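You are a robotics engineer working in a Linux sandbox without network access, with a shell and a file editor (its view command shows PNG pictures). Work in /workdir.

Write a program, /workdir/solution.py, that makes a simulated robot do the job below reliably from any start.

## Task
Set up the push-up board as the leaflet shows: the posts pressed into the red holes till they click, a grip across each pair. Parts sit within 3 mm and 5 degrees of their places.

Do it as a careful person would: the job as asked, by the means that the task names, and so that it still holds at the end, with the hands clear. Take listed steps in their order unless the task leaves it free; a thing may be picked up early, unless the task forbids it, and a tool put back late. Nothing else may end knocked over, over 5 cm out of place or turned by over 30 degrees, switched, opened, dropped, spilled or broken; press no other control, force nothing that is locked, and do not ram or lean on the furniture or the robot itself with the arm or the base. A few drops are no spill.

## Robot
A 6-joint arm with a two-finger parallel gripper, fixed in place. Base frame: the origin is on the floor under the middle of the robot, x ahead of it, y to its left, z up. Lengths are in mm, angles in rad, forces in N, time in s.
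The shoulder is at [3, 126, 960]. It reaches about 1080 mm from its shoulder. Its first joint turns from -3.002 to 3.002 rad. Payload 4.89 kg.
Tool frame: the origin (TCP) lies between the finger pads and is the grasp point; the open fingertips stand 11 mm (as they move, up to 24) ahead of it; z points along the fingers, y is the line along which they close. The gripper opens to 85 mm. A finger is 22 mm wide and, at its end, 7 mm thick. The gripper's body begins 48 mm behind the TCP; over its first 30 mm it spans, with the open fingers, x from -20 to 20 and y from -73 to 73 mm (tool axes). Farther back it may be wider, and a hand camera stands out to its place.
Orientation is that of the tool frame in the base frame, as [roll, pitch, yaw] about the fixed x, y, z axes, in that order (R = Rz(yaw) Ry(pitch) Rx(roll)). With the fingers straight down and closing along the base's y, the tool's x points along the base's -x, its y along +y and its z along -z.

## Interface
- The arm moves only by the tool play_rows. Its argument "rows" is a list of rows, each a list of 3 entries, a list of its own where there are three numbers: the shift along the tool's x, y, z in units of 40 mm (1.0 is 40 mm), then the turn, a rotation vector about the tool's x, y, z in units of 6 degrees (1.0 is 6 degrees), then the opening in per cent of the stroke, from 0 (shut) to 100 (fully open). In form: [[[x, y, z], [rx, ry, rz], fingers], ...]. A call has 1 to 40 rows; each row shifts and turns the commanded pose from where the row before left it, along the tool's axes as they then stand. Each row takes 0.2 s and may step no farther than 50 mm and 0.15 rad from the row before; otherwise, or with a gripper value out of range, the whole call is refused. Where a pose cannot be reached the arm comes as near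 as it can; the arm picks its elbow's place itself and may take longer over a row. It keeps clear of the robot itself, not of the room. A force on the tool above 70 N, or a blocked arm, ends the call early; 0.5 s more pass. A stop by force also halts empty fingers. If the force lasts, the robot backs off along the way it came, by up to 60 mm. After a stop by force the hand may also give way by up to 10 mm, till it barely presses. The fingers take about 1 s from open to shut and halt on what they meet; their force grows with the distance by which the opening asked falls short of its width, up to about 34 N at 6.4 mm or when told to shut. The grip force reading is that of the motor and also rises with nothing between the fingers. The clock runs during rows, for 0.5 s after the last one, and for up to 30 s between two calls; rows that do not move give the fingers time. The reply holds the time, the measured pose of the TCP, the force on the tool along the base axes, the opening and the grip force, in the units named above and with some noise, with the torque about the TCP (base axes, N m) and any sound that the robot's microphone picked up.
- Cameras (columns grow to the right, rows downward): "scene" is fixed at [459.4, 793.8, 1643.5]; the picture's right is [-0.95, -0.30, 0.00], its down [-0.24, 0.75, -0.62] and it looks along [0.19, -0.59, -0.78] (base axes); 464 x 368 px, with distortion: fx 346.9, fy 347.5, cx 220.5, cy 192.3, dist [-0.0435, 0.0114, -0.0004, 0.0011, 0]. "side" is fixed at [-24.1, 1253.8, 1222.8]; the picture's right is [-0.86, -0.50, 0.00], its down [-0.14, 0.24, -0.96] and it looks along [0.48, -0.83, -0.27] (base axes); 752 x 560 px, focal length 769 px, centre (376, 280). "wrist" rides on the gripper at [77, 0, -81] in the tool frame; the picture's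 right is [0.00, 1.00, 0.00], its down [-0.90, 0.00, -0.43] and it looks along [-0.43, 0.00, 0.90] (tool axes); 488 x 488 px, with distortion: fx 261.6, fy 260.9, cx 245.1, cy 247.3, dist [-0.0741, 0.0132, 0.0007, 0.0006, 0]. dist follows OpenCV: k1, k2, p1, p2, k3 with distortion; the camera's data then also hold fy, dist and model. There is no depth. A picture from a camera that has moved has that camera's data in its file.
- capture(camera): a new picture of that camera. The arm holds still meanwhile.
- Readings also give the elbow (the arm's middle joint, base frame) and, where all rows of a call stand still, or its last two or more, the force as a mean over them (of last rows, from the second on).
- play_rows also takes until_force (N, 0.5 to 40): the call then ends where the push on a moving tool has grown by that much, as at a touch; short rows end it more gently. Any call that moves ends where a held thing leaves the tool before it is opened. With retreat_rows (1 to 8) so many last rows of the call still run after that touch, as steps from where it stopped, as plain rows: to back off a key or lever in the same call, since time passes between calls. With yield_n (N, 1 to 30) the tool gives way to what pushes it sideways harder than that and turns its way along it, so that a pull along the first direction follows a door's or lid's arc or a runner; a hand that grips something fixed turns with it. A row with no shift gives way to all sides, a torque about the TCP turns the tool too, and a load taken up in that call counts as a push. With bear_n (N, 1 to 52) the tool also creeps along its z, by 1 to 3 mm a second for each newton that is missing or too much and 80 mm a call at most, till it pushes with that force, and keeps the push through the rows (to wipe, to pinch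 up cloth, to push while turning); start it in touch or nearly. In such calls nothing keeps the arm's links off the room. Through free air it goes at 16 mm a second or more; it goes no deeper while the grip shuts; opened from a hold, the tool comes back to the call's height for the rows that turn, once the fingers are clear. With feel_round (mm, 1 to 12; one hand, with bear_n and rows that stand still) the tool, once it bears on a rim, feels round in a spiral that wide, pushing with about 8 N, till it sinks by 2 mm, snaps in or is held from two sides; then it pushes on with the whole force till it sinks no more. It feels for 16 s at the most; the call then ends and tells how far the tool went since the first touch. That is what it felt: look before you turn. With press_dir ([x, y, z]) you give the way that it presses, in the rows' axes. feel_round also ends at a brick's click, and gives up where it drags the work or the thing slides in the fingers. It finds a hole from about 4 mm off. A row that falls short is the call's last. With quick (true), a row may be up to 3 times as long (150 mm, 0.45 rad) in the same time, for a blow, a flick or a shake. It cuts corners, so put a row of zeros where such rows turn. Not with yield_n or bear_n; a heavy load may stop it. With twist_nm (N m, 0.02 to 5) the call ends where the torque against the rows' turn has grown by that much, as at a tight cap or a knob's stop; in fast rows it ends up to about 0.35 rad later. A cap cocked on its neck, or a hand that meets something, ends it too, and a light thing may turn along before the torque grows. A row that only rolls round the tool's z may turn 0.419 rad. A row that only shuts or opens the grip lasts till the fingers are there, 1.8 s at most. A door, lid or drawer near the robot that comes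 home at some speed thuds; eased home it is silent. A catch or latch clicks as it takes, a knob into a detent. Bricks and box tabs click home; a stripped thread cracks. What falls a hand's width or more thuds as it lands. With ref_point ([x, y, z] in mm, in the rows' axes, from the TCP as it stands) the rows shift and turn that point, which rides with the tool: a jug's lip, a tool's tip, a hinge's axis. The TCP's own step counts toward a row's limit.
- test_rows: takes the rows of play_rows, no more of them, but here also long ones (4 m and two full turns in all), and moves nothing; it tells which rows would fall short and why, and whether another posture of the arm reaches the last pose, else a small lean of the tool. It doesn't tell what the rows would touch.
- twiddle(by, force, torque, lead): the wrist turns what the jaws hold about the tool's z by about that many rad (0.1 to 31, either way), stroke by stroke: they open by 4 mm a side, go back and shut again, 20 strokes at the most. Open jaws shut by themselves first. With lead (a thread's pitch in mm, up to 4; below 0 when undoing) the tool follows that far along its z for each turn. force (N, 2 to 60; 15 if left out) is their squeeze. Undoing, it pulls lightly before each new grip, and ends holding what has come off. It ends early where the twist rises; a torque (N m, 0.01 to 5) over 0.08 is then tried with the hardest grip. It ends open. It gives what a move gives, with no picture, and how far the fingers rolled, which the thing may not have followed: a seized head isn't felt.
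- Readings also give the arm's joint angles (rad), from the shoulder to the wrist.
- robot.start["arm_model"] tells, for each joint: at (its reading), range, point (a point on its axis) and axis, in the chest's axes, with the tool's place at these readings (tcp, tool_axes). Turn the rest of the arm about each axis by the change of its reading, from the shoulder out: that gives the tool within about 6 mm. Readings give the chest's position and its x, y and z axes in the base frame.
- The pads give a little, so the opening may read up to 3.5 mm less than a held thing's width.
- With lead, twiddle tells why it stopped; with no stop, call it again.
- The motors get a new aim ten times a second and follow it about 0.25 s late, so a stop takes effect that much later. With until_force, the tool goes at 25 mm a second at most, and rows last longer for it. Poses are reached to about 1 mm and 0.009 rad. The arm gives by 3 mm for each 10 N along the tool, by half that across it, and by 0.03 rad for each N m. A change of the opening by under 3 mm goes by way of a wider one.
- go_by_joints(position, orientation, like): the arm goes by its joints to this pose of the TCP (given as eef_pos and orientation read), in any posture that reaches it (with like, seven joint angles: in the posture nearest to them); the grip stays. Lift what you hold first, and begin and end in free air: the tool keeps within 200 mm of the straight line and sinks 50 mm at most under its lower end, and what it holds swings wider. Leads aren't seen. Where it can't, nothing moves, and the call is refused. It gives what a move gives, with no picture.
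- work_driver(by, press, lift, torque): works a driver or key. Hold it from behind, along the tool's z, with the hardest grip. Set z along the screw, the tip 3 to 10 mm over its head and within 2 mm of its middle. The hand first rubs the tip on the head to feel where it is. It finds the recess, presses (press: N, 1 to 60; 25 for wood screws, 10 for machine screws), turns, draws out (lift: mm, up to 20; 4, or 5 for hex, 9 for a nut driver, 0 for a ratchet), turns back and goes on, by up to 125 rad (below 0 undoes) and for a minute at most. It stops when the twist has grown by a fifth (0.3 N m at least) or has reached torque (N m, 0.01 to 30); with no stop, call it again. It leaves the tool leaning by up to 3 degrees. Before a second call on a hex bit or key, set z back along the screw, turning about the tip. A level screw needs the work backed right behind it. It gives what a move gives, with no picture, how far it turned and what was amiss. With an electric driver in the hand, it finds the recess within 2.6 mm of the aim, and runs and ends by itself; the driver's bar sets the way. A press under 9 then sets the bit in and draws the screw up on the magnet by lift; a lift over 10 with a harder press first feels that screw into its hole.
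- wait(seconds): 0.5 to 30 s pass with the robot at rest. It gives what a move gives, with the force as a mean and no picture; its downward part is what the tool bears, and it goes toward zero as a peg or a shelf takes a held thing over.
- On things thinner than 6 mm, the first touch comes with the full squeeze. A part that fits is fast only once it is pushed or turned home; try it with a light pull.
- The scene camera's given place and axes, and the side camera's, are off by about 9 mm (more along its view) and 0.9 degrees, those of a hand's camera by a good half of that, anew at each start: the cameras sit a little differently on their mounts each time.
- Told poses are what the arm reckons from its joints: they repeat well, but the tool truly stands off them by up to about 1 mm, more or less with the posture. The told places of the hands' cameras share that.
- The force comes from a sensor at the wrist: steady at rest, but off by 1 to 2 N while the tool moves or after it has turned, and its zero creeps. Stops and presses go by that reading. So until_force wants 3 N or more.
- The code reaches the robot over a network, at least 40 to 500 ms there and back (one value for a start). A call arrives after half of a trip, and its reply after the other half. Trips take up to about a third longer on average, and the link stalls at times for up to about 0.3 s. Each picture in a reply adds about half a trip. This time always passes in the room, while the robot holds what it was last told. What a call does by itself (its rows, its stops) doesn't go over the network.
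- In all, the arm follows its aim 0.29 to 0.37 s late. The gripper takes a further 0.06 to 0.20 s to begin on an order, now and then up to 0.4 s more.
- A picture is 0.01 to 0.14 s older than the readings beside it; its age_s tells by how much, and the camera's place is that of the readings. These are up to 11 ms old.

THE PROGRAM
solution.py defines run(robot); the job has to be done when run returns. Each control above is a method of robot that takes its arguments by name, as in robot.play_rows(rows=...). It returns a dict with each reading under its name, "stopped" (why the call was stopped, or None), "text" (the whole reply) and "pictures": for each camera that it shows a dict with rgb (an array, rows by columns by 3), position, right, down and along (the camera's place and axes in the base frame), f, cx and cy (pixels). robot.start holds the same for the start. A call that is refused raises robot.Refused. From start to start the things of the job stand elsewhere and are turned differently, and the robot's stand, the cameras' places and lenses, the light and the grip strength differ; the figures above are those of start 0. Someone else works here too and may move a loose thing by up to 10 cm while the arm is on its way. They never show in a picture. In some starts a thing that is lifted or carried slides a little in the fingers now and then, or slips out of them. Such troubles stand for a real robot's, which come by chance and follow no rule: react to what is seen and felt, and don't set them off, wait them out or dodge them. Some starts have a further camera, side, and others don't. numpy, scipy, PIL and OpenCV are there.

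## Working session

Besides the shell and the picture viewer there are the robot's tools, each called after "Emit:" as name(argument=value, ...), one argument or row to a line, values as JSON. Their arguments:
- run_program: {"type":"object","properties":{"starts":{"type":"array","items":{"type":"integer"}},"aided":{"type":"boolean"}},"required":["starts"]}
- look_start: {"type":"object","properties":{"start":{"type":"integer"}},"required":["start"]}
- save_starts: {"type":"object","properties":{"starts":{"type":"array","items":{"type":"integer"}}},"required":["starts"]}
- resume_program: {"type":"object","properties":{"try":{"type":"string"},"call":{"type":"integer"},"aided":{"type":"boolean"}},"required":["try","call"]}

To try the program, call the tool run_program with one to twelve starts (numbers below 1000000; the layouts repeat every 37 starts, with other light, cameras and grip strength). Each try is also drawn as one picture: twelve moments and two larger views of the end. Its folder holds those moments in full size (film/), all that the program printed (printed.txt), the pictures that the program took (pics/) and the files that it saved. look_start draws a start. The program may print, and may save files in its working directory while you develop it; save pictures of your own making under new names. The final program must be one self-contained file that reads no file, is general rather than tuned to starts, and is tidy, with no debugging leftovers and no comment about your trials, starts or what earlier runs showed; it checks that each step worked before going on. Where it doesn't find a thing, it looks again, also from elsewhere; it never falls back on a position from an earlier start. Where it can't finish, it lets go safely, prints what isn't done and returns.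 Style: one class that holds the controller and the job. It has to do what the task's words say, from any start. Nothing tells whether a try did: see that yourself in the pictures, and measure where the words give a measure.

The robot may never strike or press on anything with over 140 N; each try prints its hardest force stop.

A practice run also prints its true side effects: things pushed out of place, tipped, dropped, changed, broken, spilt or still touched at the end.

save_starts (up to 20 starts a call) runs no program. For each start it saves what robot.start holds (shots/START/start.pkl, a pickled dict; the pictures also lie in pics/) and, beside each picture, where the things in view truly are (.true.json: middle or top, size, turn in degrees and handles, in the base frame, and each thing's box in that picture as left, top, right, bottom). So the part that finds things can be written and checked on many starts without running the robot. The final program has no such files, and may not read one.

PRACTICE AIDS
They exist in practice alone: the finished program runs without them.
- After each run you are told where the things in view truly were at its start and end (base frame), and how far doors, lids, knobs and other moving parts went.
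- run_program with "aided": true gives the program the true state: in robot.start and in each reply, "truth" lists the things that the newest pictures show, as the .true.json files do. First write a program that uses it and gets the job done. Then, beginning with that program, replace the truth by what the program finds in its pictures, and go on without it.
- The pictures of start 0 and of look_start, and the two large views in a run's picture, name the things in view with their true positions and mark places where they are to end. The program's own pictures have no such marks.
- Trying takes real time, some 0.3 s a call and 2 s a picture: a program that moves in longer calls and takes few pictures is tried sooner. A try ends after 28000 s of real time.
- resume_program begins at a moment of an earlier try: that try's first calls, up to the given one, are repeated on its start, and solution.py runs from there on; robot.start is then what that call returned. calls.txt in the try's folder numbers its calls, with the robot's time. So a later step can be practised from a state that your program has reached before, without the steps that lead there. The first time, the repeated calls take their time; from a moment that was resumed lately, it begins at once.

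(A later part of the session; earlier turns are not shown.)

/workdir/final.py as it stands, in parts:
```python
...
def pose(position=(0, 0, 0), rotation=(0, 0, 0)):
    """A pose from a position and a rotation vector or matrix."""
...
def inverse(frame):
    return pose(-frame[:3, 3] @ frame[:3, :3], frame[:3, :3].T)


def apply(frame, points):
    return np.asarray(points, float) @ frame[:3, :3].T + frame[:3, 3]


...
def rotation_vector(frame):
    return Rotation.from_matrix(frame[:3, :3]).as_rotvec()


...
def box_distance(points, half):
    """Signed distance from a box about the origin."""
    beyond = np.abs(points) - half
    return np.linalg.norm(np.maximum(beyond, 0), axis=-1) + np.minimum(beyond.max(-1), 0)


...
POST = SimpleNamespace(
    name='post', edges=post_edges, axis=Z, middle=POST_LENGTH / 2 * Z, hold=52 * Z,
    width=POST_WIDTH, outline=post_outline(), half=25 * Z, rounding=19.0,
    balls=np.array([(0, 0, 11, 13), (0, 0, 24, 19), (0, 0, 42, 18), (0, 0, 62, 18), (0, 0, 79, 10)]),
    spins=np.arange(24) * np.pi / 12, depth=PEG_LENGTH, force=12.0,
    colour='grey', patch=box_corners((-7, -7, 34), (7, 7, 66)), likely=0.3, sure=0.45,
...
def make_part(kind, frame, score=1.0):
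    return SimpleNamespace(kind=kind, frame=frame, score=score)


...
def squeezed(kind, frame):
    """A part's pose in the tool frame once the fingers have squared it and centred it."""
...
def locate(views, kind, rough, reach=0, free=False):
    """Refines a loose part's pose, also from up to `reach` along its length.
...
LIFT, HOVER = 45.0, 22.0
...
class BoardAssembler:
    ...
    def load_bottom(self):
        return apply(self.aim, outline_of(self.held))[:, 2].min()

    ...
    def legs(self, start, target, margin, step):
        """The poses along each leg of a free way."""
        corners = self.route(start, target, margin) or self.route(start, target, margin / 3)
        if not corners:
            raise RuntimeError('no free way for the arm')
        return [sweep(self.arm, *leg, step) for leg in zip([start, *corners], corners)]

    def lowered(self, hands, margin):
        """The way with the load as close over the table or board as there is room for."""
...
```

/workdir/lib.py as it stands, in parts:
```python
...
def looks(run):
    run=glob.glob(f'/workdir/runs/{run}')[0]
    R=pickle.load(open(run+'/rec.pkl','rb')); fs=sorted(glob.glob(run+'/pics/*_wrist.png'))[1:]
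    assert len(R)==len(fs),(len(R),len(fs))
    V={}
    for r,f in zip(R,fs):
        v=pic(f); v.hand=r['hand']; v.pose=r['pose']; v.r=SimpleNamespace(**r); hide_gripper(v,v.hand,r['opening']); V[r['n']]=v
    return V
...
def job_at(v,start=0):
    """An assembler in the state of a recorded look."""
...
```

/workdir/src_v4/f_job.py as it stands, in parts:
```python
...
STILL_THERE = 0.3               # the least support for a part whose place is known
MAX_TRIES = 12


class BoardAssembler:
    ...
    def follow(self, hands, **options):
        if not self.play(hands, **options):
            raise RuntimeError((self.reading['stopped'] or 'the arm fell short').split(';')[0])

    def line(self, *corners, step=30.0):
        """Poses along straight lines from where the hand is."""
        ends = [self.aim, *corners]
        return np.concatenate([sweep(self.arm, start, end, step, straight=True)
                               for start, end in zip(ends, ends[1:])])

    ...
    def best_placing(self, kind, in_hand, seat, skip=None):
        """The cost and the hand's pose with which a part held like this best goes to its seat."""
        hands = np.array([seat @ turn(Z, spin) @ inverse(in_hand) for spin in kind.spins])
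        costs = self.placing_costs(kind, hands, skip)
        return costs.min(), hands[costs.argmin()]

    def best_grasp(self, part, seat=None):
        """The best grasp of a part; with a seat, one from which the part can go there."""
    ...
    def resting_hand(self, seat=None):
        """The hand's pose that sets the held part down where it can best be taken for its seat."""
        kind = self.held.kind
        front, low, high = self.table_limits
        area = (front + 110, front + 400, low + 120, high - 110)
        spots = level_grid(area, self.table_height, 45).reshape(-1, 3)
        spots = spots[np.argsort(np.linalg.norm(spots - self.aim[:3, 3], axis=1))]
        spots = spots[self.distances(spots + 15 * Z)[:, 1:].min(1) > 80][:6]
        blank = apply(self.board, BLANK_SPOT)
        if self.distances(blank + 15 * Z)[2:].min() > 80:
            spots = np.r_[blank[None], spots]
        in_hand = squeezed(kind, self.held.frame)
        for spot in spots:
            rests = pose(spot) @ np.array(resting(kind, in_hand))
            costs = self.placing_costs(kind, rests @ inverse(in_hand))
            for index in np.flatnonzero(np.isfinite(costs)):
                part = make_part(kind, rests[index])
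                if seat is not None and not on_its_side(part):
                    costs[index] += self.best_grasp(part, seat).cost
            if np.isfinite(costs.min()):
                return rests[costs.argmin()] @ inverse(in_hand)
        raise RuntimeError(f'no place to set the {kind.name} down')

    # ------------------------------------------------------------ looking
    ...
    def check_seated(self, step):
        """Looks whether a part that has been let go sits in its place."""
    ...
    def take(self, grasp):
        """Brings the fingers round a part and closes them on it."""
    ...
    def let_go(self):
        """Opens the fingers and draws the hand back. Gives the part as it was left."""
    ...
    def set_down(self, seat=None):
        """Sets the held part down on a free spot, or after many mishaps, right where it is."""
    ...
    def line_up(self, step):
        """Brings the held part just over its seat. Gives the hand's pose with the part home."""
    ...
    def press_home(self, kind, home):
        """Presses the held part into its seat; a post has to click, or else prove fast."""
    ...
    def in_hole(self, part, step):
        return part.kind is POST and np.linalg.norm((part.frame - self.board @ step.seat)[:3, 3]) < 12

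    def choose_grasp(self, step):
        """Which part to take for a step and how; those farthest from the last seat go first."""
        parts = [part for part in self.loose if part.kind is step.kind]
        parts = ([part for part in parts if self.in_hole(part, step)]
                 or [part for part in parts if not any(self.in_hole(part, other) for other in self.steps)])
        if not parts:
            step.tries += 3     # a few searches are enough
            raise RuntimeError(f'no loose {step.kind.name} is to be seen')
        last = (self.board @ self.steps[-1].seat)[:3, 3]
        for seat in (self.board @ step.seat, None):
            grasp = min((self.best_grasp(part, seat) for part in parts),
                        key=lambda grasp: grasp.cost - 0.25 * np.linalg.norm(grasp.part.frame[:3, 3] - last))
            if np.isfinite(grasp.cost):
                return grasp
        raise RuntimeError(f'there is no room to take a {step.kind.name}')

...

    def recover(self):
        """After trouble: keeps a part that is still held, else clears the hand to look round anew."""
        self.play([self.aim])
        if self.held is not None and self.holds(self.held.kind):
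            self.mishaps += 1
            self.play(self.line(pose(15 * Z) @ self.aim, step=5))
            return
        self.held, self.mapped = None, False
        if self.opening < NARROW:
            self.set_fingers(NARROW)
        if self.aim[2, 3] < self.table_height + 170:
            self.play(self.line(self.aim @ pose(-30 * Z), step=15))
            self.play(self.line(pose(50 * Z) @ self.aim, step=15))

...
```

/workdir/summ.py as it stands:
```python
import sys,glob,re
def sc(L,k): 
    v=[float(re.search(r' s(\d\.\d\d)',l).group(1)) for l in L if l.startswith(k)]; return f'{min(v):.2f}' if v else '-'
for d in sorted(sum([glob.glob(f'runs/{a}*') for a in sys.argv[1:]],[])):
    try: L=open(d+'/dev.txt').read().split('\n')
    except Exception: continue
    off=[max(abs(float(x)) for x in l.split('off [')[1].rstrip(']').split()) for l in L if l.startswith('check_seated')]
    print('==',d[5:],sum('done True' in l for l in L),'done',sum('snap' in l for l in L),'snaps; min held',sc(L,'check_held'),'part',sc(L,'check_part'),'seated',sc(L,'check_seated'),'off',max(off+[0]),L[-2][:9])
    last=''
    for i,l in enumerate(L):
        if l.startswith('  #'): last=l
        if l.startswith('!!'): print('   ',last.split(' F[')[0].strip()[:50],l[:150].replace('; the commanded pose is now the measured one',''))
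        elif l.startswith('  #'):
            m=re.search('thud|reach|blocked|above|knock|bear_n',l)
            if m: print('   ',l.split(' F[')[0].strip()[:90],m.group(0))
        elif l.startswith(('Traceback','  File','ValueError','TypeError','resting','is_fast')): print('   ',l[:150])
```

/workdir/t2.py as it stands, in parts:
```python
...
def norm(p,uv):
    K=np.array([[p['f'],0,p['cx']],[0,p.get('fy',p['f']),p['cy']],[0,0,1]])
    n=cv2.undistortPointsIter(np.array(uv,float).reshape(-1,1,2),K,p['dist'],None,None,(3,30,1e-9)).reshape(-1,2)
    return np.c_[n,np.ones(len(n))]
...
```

Emit:
run_program(
  starts=[575,555,565,572,501,570,310,592,552,589,513,583],
)

```text
start 575: the program ran to its end; ended at 305 s after 134 calls; force stops 0; side effects: none; picture: runs/029_start575/film.png
truly, at the start (base frame, mm): handle grip middle [885.0, -190.0, 757.0], turned -45.0 degrees; handle grip middle [617.0, -174.0, 757.0], turned 96.0 degrees; handle post middle [522.0, 574.0, 784.0], turned -80.0 degrees; handle post middle [535.0, 212.0, 784.0], turned 146.0 degrees; handle post middle [525.0, 419.0, 784.0], turned -165.0 degrees; handle post middle [848.0, 466.0, 784.0], turned 49.0 degrees
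truly, at the end (base frame, mm): handle grip middle [680.0, 444.0, 836.0], turned 0.0 degrees; handle grip middle [679.0, -42.0, 836.0], turned 180.0 degrees; handle post middle [734.0, 443.0, 790.0], turned -94.0 degrees; handle post middle [623.0, -43.0, 790.0], turned 116.0 degrees; handle post middle [624.0, 443.0, 790.0], turned -165.0 degrees; handle post middle [733.0, -43.0, 790.0], turned -27.0 degrees; push-up board middle [679.0, 200.0, 752.0], turned -90.0 degrees; leaflet middle [920.0, 153.0, 873.0], turned -81.0 degrees
truly, parts that move: light switch rocker turns from -7 (shut) to 7 (open) degrees: 7 at the start, 7 to 7 on the way, 7 at the end
far right post: the post did not go home
the board is set up

start 555: the program ran to its end; ended at 304 s after 129 calls; force stops 0; side effects: none; picture: runs/029_start555/film.png
truly, at the start (base frame, mm): handle grip middle [620.0, -316.0, 757.0], turned -89.0 degrees; handle grip middle [881.0, -284.0, 757.0], turned 135.0 degrees; handle post middle [568.0, 554.0, 784.0], turned -153.0 degrees; handle post middle [685.0, 538.0, 789.0], turned -90.0 degrees; handle post middle [587.0, 330.0, 784.0], turned -13.0 degrees; handle post middle [593.0, 475.0, 784.0], turned -76.0 degrees
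truly, at the end (base frame, mm): handle grip middle [730.0, 443.0, 836.0], turned 0.0 degrees; handle grip middle [730.0, -43.0, 836.0], turned -180.0 degrees; handle post middle [784.0, 443.0, 790.0], turned 162.0 degrees; handle post middle [674.0, 443.0, 790.0], turned -90.0 degrees; handle post middle [674.0, -43.0, 790.0], turned -42.0 degrees; handle post middle [784.0, -43.0, 790.0], turned -121.0 degrees; push-up board middle [729.0, 200.0, 752.0], turned -90.0 degrees; leaflet middle [993.0, 221.0, 873.0], turned -94.0 degrees
truly, parts that move: light switch rocker turns from -7 (shut) to 7 (open) degrees: 7 at the start, 7 to 7 on the way, 7 at the end
the board is set up

start 565: the program ran to its end; ended at 350 s after 139 calls; force stops 0; side effects: none; picture: runs/029_start565/film.png
truly, at the start (base frame, mm): handle grip middle [529.0, -106.0, 757.0], turned 30.0 degrees; handle grip middle [731.0, -178.0, 757.0], turned 175.0 degrees; handle post middle [800.0, 607.0, 784.0], turned -163.0 degrees; handle post middle [471.0, 622.0, 784.0], turned -85.0 degrees; handle post middle [812.0, 442.0, 784.0], turned -61.0 degrees; handle post middle [477.0, 521.0, 784.0], turned 93.0 degrees
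truly, at the end (base frame, mm): handle grip middle [629.0, 8.0, 836.0], turned 0.0 degrees; handle grip middle [630.0, 493.0, 836.0], turned -180.0 degrees; handle post middle [684.0, 7.0, 790.0], turned 174.0 degrees; handle post middle [684.0, 493.0, 790.0], turned -95.0 degrees; handle post middle [574.0, 7.0, 790.0], turned -91.0 degrees; handle post middle [574.0, 493.0, 790.0], turned 78.0 degrees; push-up board middle [629.0, 250.0, 752.0], turned -90.0 degrees
truly, parts that move: light switch rocker turns from -7 (shut) to 7 (open) degrees: 7 at the start, 7 to 7 on the way, 7 at the end
far left post: the post has slid in the fingers
the board is set up

start 572: the program ran to its end; ended at 329 s after 129 calls; force stops 0; side effects: none; picture: runs/029_start572/film.png
truly, at the start (base frame, mm): handle grip middle [682.0, -119.0, 757.0], turned 26.0 degrees; handle grip middle [761.0, -242.0, 757.0], turned -153.0 degrees; handle post middle [559.0, 615.0, 784.0], turned -66.0 degrees; handle post middle [967.0, 443.0, 784.0], turned 72.0 degrees; handle post middle [563.0, 350.0, 784.0], turned -51.0 degrees; handle post middle [873.0, 599.0, 784.0], turned -54.0 degrees
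truly, at the end (base frame, mm): handle grip middle [730.0, 7.0, 836.0], turned 0.0 degrees; handle grip middle [729.0, 493.0, 836.0], turned -180.0 degrees; handle post middle [784.0, 493.0, 790.0], turned -80.0 degrees; handle post middle [674.0, 7.0, 790.0], turned 58.0 degrees; handle post middle [784.0, 7.0, 790.0], turned -81.0 degrees; handle post middle [674.0, 493.0, 790.0], turned -39.0 degrees; push-up board middle [729.0, 250.0, 752.0], turned -90.0 degrees; leaflet middle [977.0, 171.0, 873.0], turned -84.0 degrees
truly, parts that move: light switch rocker turns from -7 (shut) to 7 (open) degrees: 7 at the start, 7 to 7 on the way, 7 at the end
the board is set up

start 501: the program ran to its end; ended at 853 s after 236 calls; force stops 0; side effects: push post on the floor; picture: runs/029_start501/film.png
truly, at the start (base frame, mm): handle grip middle [885.0, -190.0, 757.0], turned -45.0 degrees; handle grip middle [617.0, -174.0, 757.0], turned 96.0 degrees; handle post middle [522.0, 574.0, 784.0], turned -80.0 degrees; handle post middle [535.0, 212.0, 784.0], turned 146.0 degrees; handle post middle [525.0, 419.0, 784.0], turned -165.0 degrees; handle post middle [848.0, 466.0, 784.0], turned 49.0 degrees
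truly, at the end (base frame, mm): handle grip middle [681.0, 443.0, 836.0], turned 0.0 degrees; handle grip middle [617.0, -174.0, 757.0], turned 96.0 degrees; handle post middle [735.0, 443.0, 790.0], turned -94.0 degrees; handle post middle [252.0, 50.0, 18.0], turned -165.0 degrees; handle post middle [625.0, 443.0, 790.0], turned -165.0 degrees; handle post middle [735.0, -43.0, 790.0], turned -25.0 degrees; push-up board middle [680.0, 200.0, 752.0], turned -90.0 degrees; leaflet middle [920.0, 153.0, 873.0], turned -81.0 degrees
truly, parts that move: light switch rocker turns from -7 (shut) to 7 (open) degrees: 7 at the start, 7 to 7 on the way, 7 at the end
far right post: the post has slid in the fingers
near right post: the post slipped out of the fingers
near right post: no loose post is to be seen
near right post: there is no room to take a post
near right post: no loose post is to be seen
near right post: no loose post is to be seen
not done: near right post, right grip

start 570: the program ran to its end; ended at 372 s after 134 calls; force stops 0; side effects: none; picture: runs/029_start570/film.png
truly, at the start (base frame, mm): handle grip middle [747.0, -224.0, 757.0], turned 152.0 degrees; handle grip middle [465.0, -221.0, 757.0], turned 71.0 degrees; handle post middle [426.0, 410.0, 784.0], turned 83.0 degrees; handle post middle [424.0, 333.0, 784.0], turned -23.0 degrees; handle post middle [729.0, 415.0, 784.0], turned -8.0 degrees; handle post middle [629.0, 535.0, 784.0], turned 114.0 degrees; push-up board middle [580.0, 150.0, 752.0], turned -90.0 degrees
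truly, at the end (base frame, mm): handle grip middle [579.0, 393.0, 836.0], turned -180.0 degrees; handle grip middle [579.0, -93.0, 836.0], turned -180.0 degrees; handle post middle [635.0, -93.0, 790.0], turned 23.0 degrees; handle post middle [525.0, -93.0, 790.0], turned -83.0 degrees; handle post middle [525.0, 393.0, 790.0], turned -6.0 degrees; handle post middle [635.0, 393.0, 790.0], turned 69.0 degrees; push-up board middle [580.0, 150.0, 752.0], turned -90.0 degrees; leaflet middle [818.0, 129.0, 873.0], turned -92.0 degrees
the board is set up

start 310: the program ran to its end; ended at 753 s after 207 calls; force stops 0; side effects: none; picture: runs/029_start310/film.png
truly, at the start (base frame, mm): handle grip middle [560.0, -166.0, 757.0], turned 28.0 degrees; handle grip middle [790.0, -138.0, 757.0], turned -3.0 degrees; handle post middle [454.0, 576.0, 784.0], turned 138.0 degrees; handle post middle [474.0, 264.0, 784.0], turned -125.0 degrees; handle post middle [490.0, 345.0, 784.0], turned -16.0 degrees; handle post middle [479.0, 424.0, 784.0], turned -142.0 degrees; push-up board middle [630.0, 250.0, 752.0], turned -90.0 degrees; leaflet middle [850.0, 277.0, 873.0], turned -89.0 degrees
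truly, at the end (base frame, mm): handle grip middle [629.0, 493.0, 836.0], turned 0.0 degrees; handle grip middle [707.0, -8.0, 780.0], turned -7.0 degrees; handle post middle [684.0, 493.0, 790.0], turned 123.0 degrees; handle post middle [575.0, 7.0, 790.0], turned -156.0 degrees; handle post middle [588.0, 251.0, 808.0], turned -39.0 degrees; handle post middle [574.0, 493.0, 790.0], turned -161.0 degrees; push-up board middle [630.0, 250.0, 752.0], turned -90.0 degrees; leaflet middle [850.0, 277.0, 873.0], turned -89.0 degrees
truly, parts that move: light switch rocker turns from -7 (shut) to 7 (open) degrees: 7 at the start, 7 to 7 on the way, 7 at the end
near left post: the post has slid in the fingers
left grip: the grip is not where it was seen
left grip: the grip slipped out of the fingers
left grip: the grip slipped out of the fingers
far right post: no place to set the post down
far right post: no place to set the post down
far right post: no place to set the post down
far right post: no place to set the post down
far right post: no place to set the post down
far right post: no place to set the post down
far right post: no place to set the post down
far right post: no place to set the post down
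far right post: no place to set the post down
far right post: no place to set the post down
far right post: no place to set the post down
not done: far right post, right grip

start 592: the program ran to its end; ended at 377 s after 153 calls; force stops 0; side effects: none; picture: runs/029_start592/film.png
truly, at the start (base frame, mm): handle grip middle [620.0, -316.0, 757.0], turned -89.0 degrees; handle grip middle [881.0, -284.0, 757.0], turned 135.0 degrees; handle post middle [568.0, 554.0, 784.0], turned -153.0 degrees; handle post middle [685.0, 538.0, 789.0], turned -90.0 degrees; handle post middle [587.0, 330.0, 784.0], turned -13.0 degrees; handle post middle [593.0, 475.0, 784.0], turned -76.0 degrees
truly, at the end (base frame, mm): handle grip middle [730.0, 443.0, 836.0], turned 0.0 degrees; handle grip middle [731.0, -43.0, 836.0], turned 180.0 degrees; handle post middle [785.0, 443.0, 790.0], turned 161.0 degrees; handle post middle [675.0, 443.0, 790.0], turned -90.0 degrees; handle post middle [675.0, -43.0, 790.0], turned -43.0 degrees; handle post middle [785.0, -43.0, 790.0], turned -118.0 degrees; push-up board middle [730.0, 200.0, 752.0], turned -90.0 degrees; leaflet middle [993.0, 221.0, 873.0], turned -94.0 degrees
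truly, parts that move: light switch rocker turns from -7 (shut) to 7 (open) degrees: 7 at the start, 7 to 7 on the way, 7 at the end
right grip: the grip is not where it was seen
the board is set up

start 552: the program ran to its end; ended at 314 s after 125 calls; force stops 0; side effects: none; picture: runs/029_start552/film.png
truly, at the start (base frame, mm): handle grip middle [493.0, -180.0, 757.0], turned 63.0 degrees; handle grip middle [788.0, -143.0, 757.0], turned -163.0 degrees; handle post middle [784.0, 497.0, 784.0], turned -149.0 degrees; handle post middle [535.0, 538.0, 789.0], turned -90.0 degrees; handle post middle [422.0, 379.0, 784.0], turned -94.0 degrees; handle post middle [723.0, 568.0, 784.0], turned 165.0 degrees; push-up board middle [580.0, 200.0, 752.0], turned -90.0 degrees
truly, at the end (base frame, mm): handle grip middle [579.0, -42.0, 836.0], turned 180.0 degrees; handle grip middle [578.0, 444.0, 836.0], turned 180.0 degrees; handle post middle [633.0, -43.0, 790.0], turned -119.0 degrees; handle post middle [524.0, 444.0, 790.0], turned -105.0 degrees; handle post middle [523.0, -42.0, 790.0], turned -139.0 degrees; handle post middle [634.0, 443.0, 790.0], turned 166.0 degrees; push-up board middle [579.0, 201.0, 752.0], turned -90.0 degrees; leaflet middle [808.0, 228.0, 873.0], turned -87.0 degrees
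truly, parts that move: light switch rocker turns from -7 (shut) to 7 (open) degrees: 7 at the start, 7 to 7 on the way, 7 at the end
the board is set up

start 589: the program ran to its end; ended at 303 s after 124 calls; force stops 0; side effects: none; picture: runs/029_start589/film.png
truly, at the start (base frame, mm): handle grip middle [493.0, -180.0, 757.0], turned 63.0 degrees; handle grip middle [788.0, -143.0, 757.0], turned -163.0 degrees; handle post middle [784.0, 497.0, 784.0], turned -149.0 degrees; handle post middle [535.0, 538.0, 789.0], turned -90.0 degrees; handle post middle [422.0, 379.0, 784.0], turned -94.0 degrees; handle post middle [723.0, 568.0, 784.0], turned 165.0 degrees; push-up board middle [580.0, 200.0, 752.0], turned -90.0 degrees
truly, at the end (base frame, mm): handle grip middle [579.0, -43.0, 836.0], turned -180.0 degrees; handle grip middle [579.0, 442.0, 836.0], turned -180.0 degrees; handle post middle [634.0, -43.0, 790.0], turned -119.0 degrees; handle post middle [524.0, 443.0, 790.0], turned -105.0 degrees; handle post middle [524.0, -43.0, 790.0], turned -139.0 degrees; handle post middle [634.0, 443.0, 790.0], turned 165.0 degrees; push-up board middle [579.0, 200.0, 752.0], turned -90.0 degrees; leaflet middle [808.0, 228.0, 873.0], turned -87.0 degrees
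truly, parts that move: light switch rocker turns from -7 (shut) to 7 (open) degrees: 7 at the start, 7 to 7 on the way, 7 at the end
the board is set up

start 513: the program ran to its end; ended at 363 s after 159 calls; force stops 0; side effects: none; picture: runs/029_start513/film.png
truly, at the start (base frame, mm): handle grip middle [650.0, -422.0, 757.0], turned -128.0 degrees; handle grip middle [751.0, -276.0, 757.0], turned -3.0 degrees; handle post middle [464.0, 477.0, 784.0], turned 131.0 degrees; handle post middle [474.0, 273.0, 784.0], turned -51.0 degrees; handle post middle [478.0, 120.0, 784.0], turned 42.0 degrees; handle post middle [779.0, 464.0, 784.0], turned -23.0 degrees; light switch rocker middle [650.0, -536.0, 1143.0], turned to 7.0 degrees (shut -7.0, open 7.0)
truly, at the end (base frame, mm): handle grip middle [630.0, 343.0, 836.0], turned 0.0 degrees; handle grip middle [629.0, -143.0, 836.0], turned 0.0 degrees; handle post middle [684.0, 343.0, 790.0], turned 115.0 degrees; handle post middle [684.0, -143.0, 790.0], turned -97.0 degrees; handle post middle [574.0, -143.0, 790.0], turned 11.0 degrees; handle post middle [574.0, 343.0, 790.0], turned -39.0 degrees; push-up board middle [629.0, 100.0, 752.0], turned -90.0 degrees
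truly, parts that move: light switch rocker turns from -7 (shut) to 7 (open) degrees: 7 at the start, 7 to 7 on the way, 7 at the end
left grip: the grip is not where it was seen
left grip: the grip did not go home
the board is set up

start 583: the program ran to its end; ended at 323 s after 126 calls; force stops 0; side effects: none; picture: runs/029_start583/film.png
truly, at the start (base frame, mm): handle grip middle [544.0, -267.0, 757.0], turned 126.0 degrees; handle grip middle [707.0, -193.0, 757.0], turned -88.0 degrees; handle post middle [438.0, 555.0, 784.0], turned -166.0 degrees; handle post middle [830.0, 467.0, 784.0], turned -101.0 degrees; handle post middle [484.0, 348.0, 784.0], turned -76.0 degrees; handle post middle [796.0, 529.0, 784.0], turned -86.0 degrees; push-up board middle [630.0, 200.0, 752.0], turned -90.0 degrees; leaflet middle [872.0, 114.0, 873.0], turned -95.0 degrees
truly, at the end (base frame, mm): handle grip middle [629.0, 443.0, 836.0], turned -180.0 degrees; handle grip middle [629.0, -42.0, 836.0], turned 0.0 degrees; handle post middle [684.0, 443.0, 790.0], turned 180.0 degrees; handle post middle [684.0, -43.0, 790.0], turned -146.0 degrees; handle post middle [574.0, -43.0, 790.0], turned -121.0 degrees; handle post middle [574.0, 443.0, 790.0], turned -26.0 degrees; push-up board middle [629.0, 200.0, 752.0], turned -90.0 degrees; leaflet middle [872.0, 114.0, 873.0], turned -95.0 degrees
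truly, parts that move: light switch rocker turns from -7 (shut) to 7 (open) degrees: 7 at the start, 7 to 7 on the way, 7 at the end
the board is set up
```

```bash
cd /workdir && python3 summ.py 024
```

```text
(no output)
```

```bash
cd /workdir && python3 summ.py 029_start501 029_start310 | cut -c1-170 | uniq | head -40; grep -n "choose_grasp\|^route.*\[.*\[.*\]\|^find_parts\|^!!\|check_held\|resting" runs/029_start501/dev.txt | sed -n '12,34p' | cut -c1-250
```

```text
== 029_start310 4 done 3 snaps; min held 0.43 part 0.62 seated 0.64 off 2.2 cpu 1834.
    #37 t92.2 n8 {'until_force': 6} [541.0, 470.0, 825 !! near left post: the post has slid in the fingers 
    #52 capture !! left grip: the grip is not where it was seen grip [ 782.4 -137.4  757. ] ax[ 1.   -0.06 -0.01] s0.08
    #76 t162.4 n3 {'until_force': 6} [782.8, -59.3, 79 !! left grip: the grip slipped out of the fingers 
    #82 t172.4 n8 {'until_force': 6} [699.7, -3.2, 830 !! left grip: the grip slipped out of the fingers 
    #130 t286.3 n2  [489.0, 345.1, 791.4] !! far right post: no place to set the post down 
    #133 capture !! far right post: no place to set the post down 
    #136 capture !! far right post: no place to set the post down 
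    #139 capture !! far right post: no place to set the post down 
    #141 t415.6 n3  [489.5, 345.4, 851.5] !! far right post: no place to set the post down 
    #143 t447.8 n3  [489.3, 345.3, 866.2] !! far right post: no place to set the post down 
    #168 t528.0 n2  [491.2, 342.9, 791.9] !! far right post: no place to set the post down 
    #171 capture !! far right post: no place to set the post down 
    #174 capture !! far right post: no place to set the post down 
    #177 capture !! far right post: no place to set the post down 
    #179 t657.2 n3  [491.1, 342.6, 851.1] !! far right post: no place to set the post down 
    resting_hand [8.1s] [588.5 250.3 817.7] rv[  23.5 -178.2    0. ]
== 029_start501 4 done 3 snaps; min held 0.44 part 0.60 seated 0.63 off 1.0 cpu 571.4
    #75 t194.1 n8 {'until_force': 6} [827.1, 423.7, 84 !! far right post: the post has slid in the fingers 
    #100 t252.4 n8 {'until_force': 6} [565.3, 199.6, 809.8] thud
    #100 t252.4 n8 {'until_force': 6} [565.3, 199.6, 8 !! near right post: the post slipped out of the fingers 
    #135 capture !! near right post: no loose post is to be seen post [794.6 294.3 764.1] ax[-0.03  1.    0.08] s0.27
    #167 capture !! near right post: there is no room to take a post 
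    #199 capture !! near right post: no loose post is to be seen post [621.5 499.4 761.6] ax[-0.97 -0.02 -0.25] s0.23
    #231 capture !! near right post: no loose post is to be seen post [794.9 202.3 765.5] ax[ 0.02 -0.99 -0.17] s0.27
117:choose_grasp [0.7s] post [850.  466.4 784.8] ax[-0.01  0.    1.  ] s0.75 cost 15 open 56.0 pointing [ 0.12  0.18 -0.98]
127:route [0.2s] [850. 468. 866.] [777. 325. 866.] [777. 325. 836.] [737. -42. 837.]
130:!! far right post: the post has slid in the fingers 
134:check_held [1.0s] post [ 0.4  0.4 15.2] ax[-0.11 -0.01 -0.99] s0.45
135:route [0.2s] [827. 424. 887.] [773. 354. 887.] [773. 354. 846.] [736. -42. 846.]
146:check_held [1.0s] post [-0.6  0.3 16.3] ax[-0.15 -0.01 -0.99] s0.51
157:choose_grasp [0.4s] post [537.1 212.  783.6] ax[ 0. -0.  1.] s0.63 cost 0 open 56.0 pointing [-0.  0. -1.]
167:route [0.0s] [587. 189. 837.] [626. -42. 838.]
170:!! near right post: the post slipped out of the fingers 
198:find_parts [28.5s] grip [ 619.4 -174.   757.2] ax[ 0.11 -0.99 -0.  ] s0.81 | post [609.8 -67.2 809.1] ax[0. 0. 1.] s0.33
211:find_parts [45.7s] grip [ 619.4 -174.2  757.1] ax[ 0.11 -0.99  0.  ] s0.83 | post [791.5 297.6 770.9] ax[ 0.17  0.92 -0.35] s0.31
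224:find_parts [51.8s] grip [ 619.4 -174.2  757.1] ax[ 0.11 -0.99  0.  ] s0.83
225:!! near right post: no loose post is to be seen post [794.6 294.3 764.1] ax[-0.03  1.    0.08] s0.27
250:find_parts [30.0s] grip [ 619.5 -174.2  757.1] ax[ 0.11 -0.99 -0.  ] s0.82 | post [798.2 309.5 758. ] ax[ 0.01 -1.   -0.06] s0.34
263:find_parts [41.4s] grip [ 619.3 -174.   757.8] ax[ 0.11 -0.99  0.  ] s0.84 | post [617.1 -57.4 782.4] ax[-0.05 -1.   -0.06] s0.30
276:find_parts [50.4s] grip [ 619.4 -174.1  757.6] ax[ 0.11 -0.99 -0.  ] s0.87 | post [805.9 307.8 783.7] ax[ 0.06 -1.   -0.06] s0.32
277:!! near right post: there is no room to take a post 
302:find_parts [26.9s] grip [ 619.4 -174.   757.4] ax[ 0.11 -0.99 -0.  ] s0.82 | post [609.7 -66.9 809. ] ax[0. 0. 1.] s0.32
315:find_parts [43.2s] grip [ 619.4 -173.9  757.5] ax[ 0.11 -0.99  0.  ] s0.85 | post [791.3 297.9 770.3] ax[ 0.17  0.92 -0.35] s0.31
328:find_parts [56.6s] grip [ 619.5 -174.   757.1] ax[ 0.11 -0.99  0.  ] s0.80
329:!! near right post: no loose post is to be seen post [621.5 499.4 761.6] ax[-0.97 -0.02 -0.25] s0.23
354:find_parts [29.9s] grip [ 619.3 -174.   757. ] ax[ 0.11 -0.99  0.  ] s0.79 | post [609.9 -66.9 809.4] ax[0. 0. 1.] s0.30
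367:find_parts [46.6s] grip [ 619.  -174.   757.2] ax[ 0.11 -0.99 -0.  ] s0.82
```

```bash
cd /workdir && ex(){ awk -v a="#$2 " -v b="#$3 " 'index($0,a){p=1} p{print} index($0,b){exit}' runs/$1/dev.txt | cut -c1-190; echo; }; ex 029_start501 97 102; ex 029_start310 73 84; grep -n "^find_parts\|choose_grasp" runs/029_start310/dev.txt | sed -n '5,12p' | cut -c1-330; ls runs/029_start501/film | head -20; cat > t46.py <<'E'
from lib import *
V=looks('029_start501'); k=sorted(V); print([x for x in k if 90<x<110])
W=looks('029_start310'); print([x for x in sorted(W) if 100<x<135])
E
python3 t46.py
```

```text
  #97 capture 
check_part [0.0s] post [537.5 212.7 784.3] ax[-0. -0.  1.] s0.63
  #98 t248.6 n2  [536.9, 212.3, 791.9] F[-0.3, 0.1, -0.3] w36.8 g26.6
take [0.3s] held post [-0.7  0.   7.6] ax[ 0.  0. -1.] s1.00
route [0.0s] [587. 189. 837.] [626. -42. 838.]
  #99 t250.0 n1 {'until_force': 6} [537.1, 212.2, 800.8] F[-0.4, 0.3, -0.7] w36.8 g26.5
  #100 t252.4 n8 {'until_force': 6} [565.3, 199.6, 809.8] F[0.4, -0.5, 0.6] w0.0 g20.9 heard: thud stopped in row 4: the held thing left the tool; the commanded pose is now the measured one
!! near right post: the post slipped out of the fingers 
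  #101 t253.5 n1  [565.2, 199.7, 809.6] F[0.1, -0.5, 0.7] w0.0 g21.5
  #102 t255.6 n2  [565.2, 199.7, 809.6] F[0.1, -0.2, 0.7] w43.6 g0.0

  #73 t158.4 n12 {'until_force': 8} [782.7, -59.6, 767.7] F[-0.2, 0.4, 0.2] w56.3 g0.0
  #74 capture 
check_part [0.1s] grip [783.5 -59.5 756.9] ax[ 1.   -0.07  0.  ] s0.65
  #75 t160.3 n2  [782.7, -59.6, 767.7] F[0.1, 0.0, -0.2] w33.9 g34.8
take [0.2s] held grip [-0.8  0.  10.8] ax[-1.    0.   -0.01] s1.00
route [0.2s] [674.  13. 815.] [628. 493. 884.]
  #76 t162.4 n3 {'until_force': 6} [782.8, -59.3, 790.7] F[-0.2, 0.3, 0.0] w34.4 g0.0
!! left grip: the grip slipped out of the fingers 
  #77 t163.3 n1  [782.8, -59.4, 791.0] F[-0.4, 0.4, 1.3] w33.9 g34.9
  #78 t164.7 n3  [782.4, -59.5, 805.7] F[0.0, -0.1, -0.9] w33.9 g34.8
  #79 capture 
check_held [0.3s] grip [-0.7  0.7 34.5] ax[-1.   -0.   -0.01] s0.76
route [0.2s] [674.  13. 838.] [628. 492. 908.]
  #80 t166.6 n1 {'until_force': 6} [782.8, -59.4, 814.4] F[0.2, 0.3, -0.9] w33.9 g35.1
  #81 t170.4 n8 {'until_force': 6} [721.1, -18.5, 829.5] F[0.1, -0.5, -0.6] w33.9 g35.1
  #82 t172.4 n8 {'until_force': 6} [699.7, -3.2, 830.9] F[-0.3, 0.1, 0.1] w0.0 g26.4 stopped in row 4: the held thing left the tool; the commanded pose is now the measured one
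!! left grip: the grip slipped out of the fingers 
  #83 t173.3 n1  [699.6, -3.3, 830.6] F[-0.4, 0.2, 0.1] w0.0 g26.6
  #84 t175.0 n2  [699.7, -3.3, 830.7] F[-0.3, 0.1, 0.1] w44.5 g0.1

120:find_parts [8.6s] grip [ 558.7 -165.6  756.8] ax[0.89 0.46 0.  ] s0.84 | grip [782.5 -59.6 757.6] ax[ 1.   -0.07  0.  ] s0.82 | post [489.  345.  783.8] ax[0.   0.01 1.  ] s0.70 | post [472.7 264.9 783.4] ax[0.01 0.   1.  ] s0.56
121:choose_grasp [0.5s] grip [782.5 -59.6 757.6] ax[ 1.   -0.07  0.  ] s0.82 cost 2 open 56.0 pointing [ 0. -0. -1.]
170:find_parts [11.8s] grip [ 558.9 -165.   757.9] ax[ 0.89  0.46 -0.  ] s0.84 | grip [706.4  -7.7 781. ] ax[ 0.99 -0.11 -0.02] s0.78 | post [489.  344.9 783.5] ax[0.   0.01 1.  ] s0.72 | post [472.6 264.6 783.2] ax[0.01 0.   1.  ] s0.58
171:choose_grasp [0.6s] grip [ 558.9 -165.   757.9] ax[ 0.89  0.46 -0.  ] s0.84 cost 5 open 56.0 pointing [-0. -0. -1.]
209:choose_grasp [3.0s] post [489.  344.9 783.5] ax[0.   0.01 1.  ] s0.72 cost 0 open 56.0 pointing [-0.   -0.01 -1.  ]
270:find_parts [1.4s] grip [706.5  -7.8 780.5] ax[ 0.99 -0.11 -0.03] s0.79 | post [490.8 342.6 783.7] ax[0.   0.02 1.  ] s0.71 | post [472.8 264.9 783.3] ax[0.01 0.01 1.  ] s0.63
271:choose_grasp [3.1s] post [490.8 342.6 783.7] ax[0.   0.02 1.  ] s0.71 cost 0 open 56.0 pointing [-0.   -0.02 -1.  ]
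311:choose_grasp [0.7s] post [472.8 264.9 783.3] ax[0.01 0.01 1.  ] s0.63 cost 0 open 56.0 pointing [-0.01 -0.01 -1.  ]
00_0s.png
01_29s.png
02_76s.png
03_100s.png
04_130s.png
05_165s.png
06_197s.png
07_246s.png
08_355s.png
09_510s.png
10_699s.png
11_853s.png
[93, 95, 97, 105, 107, 109]
[101, 103, 105, 118, 120, 125, 127, 129, 133]
```

```bash
cd /workdir && cat > t47.py <<'E'
import glob,re
for d in sorted(glob.glob('runs/0*')):
    try: L=open(d+'/dev.txt').read().split('\n')
    except Exception: continue
    held=None
    for i,l in enumerate(L):
        if l.startswith(('take ','check_held')): held=l[l.index(']')+1:].replace('held','').strip()[:48]
        if 'left the tool' in l and held and held.startswith('post'):
            nxt=next((x for x in L[i:] if x.startswith('find_parts')),'')
            pos=[float(x) for x in re.search(r'\[(-?[\d.]+), (-?[\d.]+), (-?[\d.]+)\]',l).groups()]
            ps=[([float(x) for x in m.group(1).split()],m.group(2)) for m in re.finditer(r'post \[([^\]]+)\] ax\[([^\]]+)\]',nxt)]
            prev=next((x for x in L[i::-1] if x.startswith('find_parts')),'')
            old=[[float(x) for x in m.group(1).split()] for m in re.finditer(r'post \[([^\]]+)\]',prev)]
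            new=[(round(p[0]-pos[0]),round(p[1]-pos[1]),round(p[2]),a.split()[-1]) for p,a in ps if all(abs(p[0]-o[0])+abs(p[1]-o[1])>12 for o in old)]
            b=re.search(r'board \[ *([\d.]+) +([\d.]+)',next(x for x in L if x.startswith('map_room')))
            print(d[5:],'rel',round(pos[0]-float(b.group(1))),round(pos[1]-float(b.group(2))),'z',pos[2],held[5:],'thud' if 'thud' in l else '',re.search(r'w[\d.]+',l).group(0),'->',new)
E
python3 t47.py; grep -c "" runs/029_start501/calls.txt; ls runs/029_start501/
```

```text
007_start6 rel 158 -396 z 819.7 [ 0.3  0.8 15.1] ax[-0.02 -0.   -1.  ] 0.00  w0.0 -> []
236
calls.txt
dev.txt
film
film.png
pics
printed.txt
rec.pkl
solution.pyTraceback (most recent call last):
  File "/workdir/t47.py", line 10, in <module>
    pos=[float(x) for x in re.search(r'\[(-?[\d.]+), (-?[\d.]+), (-?[\d.]+)\]',l).groups()]
                           ^^^^^^^^^^^^^^^^^^^^^^^^^^^^^^^^^^^^^^^^^^^^^^^^^^^^^^^^^^^^^
AttributeError: 'NoneType' object has no attribute 'groups'
```

```bash
cd /workdir && sed -i "s/if 'left the tool' in l and held/if l.startswith('  #') and 'left the tool' in l and held/" t47.py && python3 t47.py
```

```text
007_start6 rel 158 -396 z 819.7 [ 0.3  0.8 15.1] ax[-0.02 -0.   -1.  ] 0.00  w0.0 -> []
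010_start1 rel 75 -188 z 884.2 [ 0.3  0.6 16. ] ax[-0.  0. -1.] 0.48 [ 0.2  w0.0 -> []
015_start6 rel -99 178 z 844.7 [-0.5  0.  16.7] ax[ 0.  0. -1.] s1.00  w0.0 -> []
016_start9 rel -60 -331 z 1068.9 [-4.5 -0.5 32. ] ax[ 0.1   0.01 -1.  ] s0.5 thud w0.0 -> []
029_start501 rel -117 -3 z 809.8 [-0.7  0.   7.6] ax[ 0.  0. -1.] s1.00 thud w0.0 -> [(44, -267, 809, '1.')]
```

```bash
cd /workdir && python3 - <<'E'
def sub(f,pairs):
    s=open(f).read()
    for a,b in pairs:
        assert s.count(a)==1,(a,s.count(a))
        s=s.replace(a,b)
    open(f,'w').write(s)
s=open('src/f_job.py').read()
old_choose=s[s.index("    def choose_grasp(self, step):"):s.index("    def recover(self):")]
sub('src/f_job.py',[
("""        for spot in spots:
            rests = pose(spot)""","""        least, best = np.inf, None
        for spot in spots:
            rests = pose(spot)"""),
("""                    costs[index] += self.best_grasp(part, seat).cost
            if np.isfinite(costs.min()):
                return rests[costs.argmin()] @ inverse(in_hand)
        raise RuntimeError(f'no place to set the {kind.name} down')
""","""                    costs[index] += min(self.best_grasp(part, seat).cost, NO_GRASP)
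            if costs.min() < least:
                least, best = costs.min(), rests[costs.argmin()]
            if least < NO_GRASP:
                break
        if best is None:
            raise RuntimeError(f'no place to set the {kind.name} down')
        return best @ inverse(in_hand)
"""),
("MAX_TRIES = 12\n","NO_GRASP = 1000.0               # the cost of a resting place from which no grasp leads to the seat\nMAX_TRIES = 12\n"),
(old_choose,'''    def in_the_way(self, part, step):
        balls = step.kind.balls
        centres = apply(inverse(part.frame) @ self.board @ step.seat, balls[:, :3]) - part.kind.middle
        return (box_distance(centres, part.kind.half) - part.kind.rounding - balls[:, 3]).min() < 20

    def choose_grasp(self, step):
        """Which part to take for a step and how.

        One that lies in the step's way comes first, else those farthest from the last seat.
        """
        free = [part for part in self.loose if not any(self.in_hole(part, other) for other in self.steps)]
        parts = ([part for part in self.loose if self.in_hole(part, step)]
                 or [part for part in free if self.in_the_way(part, step)][:1]
                 or [part for part in free if part.kind is step.kind])
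        if not parts:
            step.tries += 3     # a few searches are enough
            raise RuntimeError(f'no loose {step.kind.name} is to be seen')
        last = (self.board @ self.steps[-1].seat)[:3, 3]
        for seat in (self.board @ step.seat, None) if parts[0].kind is step.kind else (None,):
            grasp = min((self.best_grasp(part, seat) for part in parts),
                        key=lambda grasp: grasp.cost - 0.25 * np.linalg.norm(grasp.part.frame[:3, 3] - last))
            if np.isfinite(grasp.cost):
                return grasp
        raise RuntimeError(f'there is no room to take a {parts[0].kind.name}')

    def do_step(self, step):
        """Does a step, or else clears its way or sets its part down better for the next try."""
        kind, seat, home = step.kind, self.board @ step.seat, None
        if self.held is None:
            grasp = self.choose_grasp(step)
            self.take(grasp)
            if self.in_hole(grasp.part, step):
                home = pose((seat - grasp.part.frame)[2, 3] * Z) @ self.aim
        if self.held.kind is not kind:
            self.set_down()
            return
        if home is None:
            if self.mishaps > 2 or not np.isfinite(self.best_placing(kind, self.held.frame, seat)[0]):
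                self.set_down(seat)
                self.mapped &= self.mishaps < 3
                return
            home = self.line_up(step)
            self.follow(self.line(pose((kind.depth + 5) * Z) @ home, step=10))
        self.press_home(kind, home)
        self.let_go()
        step.done = True
        self.check_seated(step)

'''),
])
E
cat > solution.py <<'E'
import numpy as np
def run(robot):
    r=robot.start; print(r['eef_pos'],r['orientation'],r['time'])
    def row(d,o=0): return [[-d[0]/40,d[1]/40,-d[2]/40],[0,0,0],o]
    for i in range(3):
        r=robot.play_rows(rows=[row((8,-3.6,2.5))]*4,until_force=6)
        print(r['time'],r['eef_pos'],r['opening'],r['finger_force'],r['stopped'],[l for l in r['text'].split('\n') if 'heard' in l])
        if r['opening']<20: break
    r=robot.capture(camera='scene')
    print([(t['name'],t['centre']) for t in r['truth'] if 'post' in t['name']])
E
```

```text
(no output)
```

Emit:
resume_program(
  try="029_start501",
  call=99,
  aided=true,
)

```text
start 501: the program ran to its end; ended at 257 s after 4 calls; force stops 0; side effects: push post is still touched; picture: runs/030_start501/film.png
truly, at the start (base frame, mm): handle grip middle [885.0, -190.0, 757.0], turned -45.0 degrees; handle grip middle [617.0, -174.0, 757.0], turned 96.0 degrees; handle post middle [522.0, 574.0, 784.0], turned -80.0 degrees; handle post middle [535.0, 212.0, 784.0], turned 146.0 degrees; handle post middle [525.0, 419.0, 784.0], turned -165.0 degrees; handle post middle [848.0, 466.0, 784.0], turned 49.0 degrees
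truly, at the end (base frame, mm): handle grip middle [681.0, 443.0, 836.0], turned 0.0 degrees; handle grip middle [617.0, -174.0, 757.0], turned 96.0 degrees; handle post middle [735.0, 443.0, 790.0], turned -94.0 degrees; handle post middle [634.0, 193.0, 809.0], turned 127.0 degrees; handle post middle [625.0, 443.0, 790.0], turned -165.0 degrees; handle post middle [735.0, -43.0, 790.0], turned -25.0 degrees; push-up board middle [680.0, 200.0, 752.0], turned -90.0 degrees; leaflet middle [920.0, 153.0, 873.0], turned -81.0 degrees
truly, parts that move: light switch rocker turns from -7 (shut) to 7 (open) degrees: 7 at the start, 7 to 7 on the way, 7 at the end
[537.1, 212.2, 801.1] [3.14, -0.003, -2.885] 250.0
252.3 [572.2, 206.7, 810.7] 35.2 22.9 None []
254.6 [606.3, 200.9, 820.5] 34.8 22.4 None []
256.9 [641.1, 195.2, 830.4] 34.8 22.5 None []
[('handle post', [735.0, 443.0, 790.0]), ('handle post', [634.0, 193.0, 809.0]), ('handle post', [625.0, 443.0, 790.0]), ('handle post', [735.0, -43.0, 790.0])]
```

```bash
cd /workdir && cat > t48.py <<'E'
from lib import *
V=looks('029_start501'); v=V[97]; J=job_at(v,501)
part=min(J.loose,key=lambda p:np.linalg.norm(p.frame[:2,3]-v.hand[:2,3])); part.frame=locate([v],POST,part.frame,6).frame
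J.loose=[p for p in J.loose if p is not part]; J.held=make_part(POST,squeezed(POST,inverse(J.aim)@part.frame)); J.opening=0
step=J.steps[4]; home=J.best_placing(POST,J.held.frame,J.board@step.seat)[1]
start=pose(max(J.table_height+LIFT-J.load_bottom(),0)*Z)@J.aim
way=J.lowered(np.concatenate([start[None],*J.legs(start,pose(40*Z)@home,22,10)]),22)
print(way[:10,:3,3].round(1)); print(J.aim[:3,:3].round(2))
rows=[]
for a,b in zip(way[:8],way[1:9]):
    s=inverse(a)@b; rows.append([(s[:3,3]/40).round(5).tolist(),(np.degrees(rotation_vector(s))/6).round(5).tolist(),0.0])
open('solution.py','w').write(f'''
ROWS={rows}
def run(robot):
    r=robot.play_rows(rows=ROWS,until_force=6)
    print(r['time'],r['eef_pos'],r['opening'],r['finger_force'],r['stopped'],[l for l in r['text'].split('\\n') if 'heard' in l])
    for i in range(3):
        r=robot.capture(camera='side')
        print([(t['centre'],t.get('tilt')) for t in r['truth'] if 'post' in t['name'] and t['centre'][0]<600])
''')
E
python3 t48.py
```

```text
[[536.9 212.2 801. ]
 [545.3 208.3 801. ]
 [553.8 204.5 801. ]
 [562.2 200.6 805.1]
 [570.6 196.8 819. ]
 [579.  192.9 825. ]
 [587.4 189.1 828. ]
 [589.1 179.4 828. ]
 [590.7 169.8 828.1]
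 [592.3 160.2 828.1]]
[[-0.97 -0.25 -0.01]
 [-0.25  0.97  0.  ]
 [ 0.    0.   -1.  ]]
```

Emit:
resume_program(
  try="029_start501",
  call=99,
  aided=true,
)

```text
start 501: the program ran to its end; ended at 255 s after 4 calls; force stops 0; side effects: push post is still touched; picture: runs/031_start501/film.png
truly, at the start (base frame, mm): handle grip middle [885.0, -190.0, 757.0], turned -45.0 degrees; handle grip middle [617.0, -174.0, 757.0], turned 96.0 degrees; handle post middle [522.0, 574.0, 784.0], turned -80.0 degrees; handle post middle [535.0, 212.0, 784.0], turned 146.0 degrees; handle post middle [525.0, 419.0, 784.0], turned -165.0 degrees; handle post middle [848.0, 466.0, 784.0], turned 49.0 degrees
truly, at the end (base frame, mm): handle grip middle [681.0, 443.0, 836.0], turned 0.0 degrees; handle grip middle [617.0, -174.0, 757.0], turned 96.0 degrees; handle post middle [735.0, 443.0, 790.0], turned -94.0 degrees; handle post middle [589.0, 170.0, 821.0], turned 139.0 degrees; handle post middle [625.0, 443.0, 790.0], turned -165.0 degrees; handle post middle [735.0, -43.0, 790.0], turned -25.0 degrees; push-up board middle [680.0, 200.0, 752.0], turned -90.0 degrees; leaflet middle [920.0, 153.0, 873.0], turned -81.0 degrees
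254.2 [590.9, 169.9, 828.2] 36.8 27.0 None []
[([589.0, 170.0, 821.0], 0)]
[([589.0, 170.0, 821.0], 0)]
[([589.0, 170.0, 821.0], 0)]
```

```bash
cd /workdir && cat > solution.py <<'E'
import numpy as np
def run(robot):
    def go(d,o,n=1):
        r=robot.play_rows(rows=[[[-d[0]/40/n,d[1]/40/n,-d[2]/40/n],[0,0,0],o/0.85]]*n)
        return r
    def show(tag,r):
        h=[l for l in r['text'].split('\n') if 'heard' in l]
        c=robot.capture(camera='side')
        print(tag,r['eef_pos'],r['opening'],r['finger_force'],h,[(t['centre'],t.get('tilt')) for t in c['truth'] if 'post' in t['name'] and t['centre'][0]<620])
    show('26',go((0,0,0),26,3))
    go((0,0,-9),26,3); go((0,0,0),42,2); go((0,0,15),42,2)
    show('moved',go((17,0,0),42,4))
    show('close26',go((0,0,0),26,5))
    show('close0',go((0,0,0),0,5))
E
```

```text
(no output)
```

Emit:
resume_program(
  try="029_start501",
  call=99,
  aided=true,
)

```text
start 501: the program ran to its end; ended at 264 s after 11 calls; force stops 0; side effects: none; picture: runs/032_start501/film.png
truly, at the start (base frame, mm): handle grip middle [885.0, -190.0, 757.0], turned -45.0 degrees; handle grip middle [617.0, -174.0, 757.0], turned 96.0 degrees; handle post middle [522.0, 574.0, 784.0], turned -80.0 degrees; handle post middle [535.0, 212.0, 784.0], turned 146.0 degrees; handle post middle [525.0, 419.0, 784.0], turned -165.0 degrees; handle post middle [848.0, 466.0, 784.0], turned 49.0 degrees
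truly, at the end (base frame, mm): handle grip middle [681.0, 443.0, 836.0], turned 0.0 degrees; handle grip middle [617.0, -174.0, 757.0], turned 96.0 degrees; handle post middle [735.0, 443.0, 790.0], turned -94.0 degrees; handle post middle [525.0, 209.0, 784.0], turned 129.0 degrees; handle post middle [625.0, 443.0, 790.0], turned -165.0 degrees; handle post middle [735.0, -43.0, 790.0], turned -25.0 degrees; push-up board middle [680.0, 200.0, 752.0], turned -90.0 degrees; leaflet middle [920.0, 153.0, 873.0], turned -81.0 degrees
26 [537.0, 212.2, 801.0] 36.8 26.5 [] [([535.0, 212.0, 793.0], 0)]
moved [553.3, 216.5, 806.7] 42.4 0.0 [] [([535.0, 212.0, 784.0], 0)]
close26 [553.2, 216.6, 806.7] 26.4 0.0 [] [([530.0, 210.0, 784.0], 0)]
close0 [553.2, 216.6, 806.7] 0.0 18.9 [] [([525.0, 209.0, 784.0], 0)]
```

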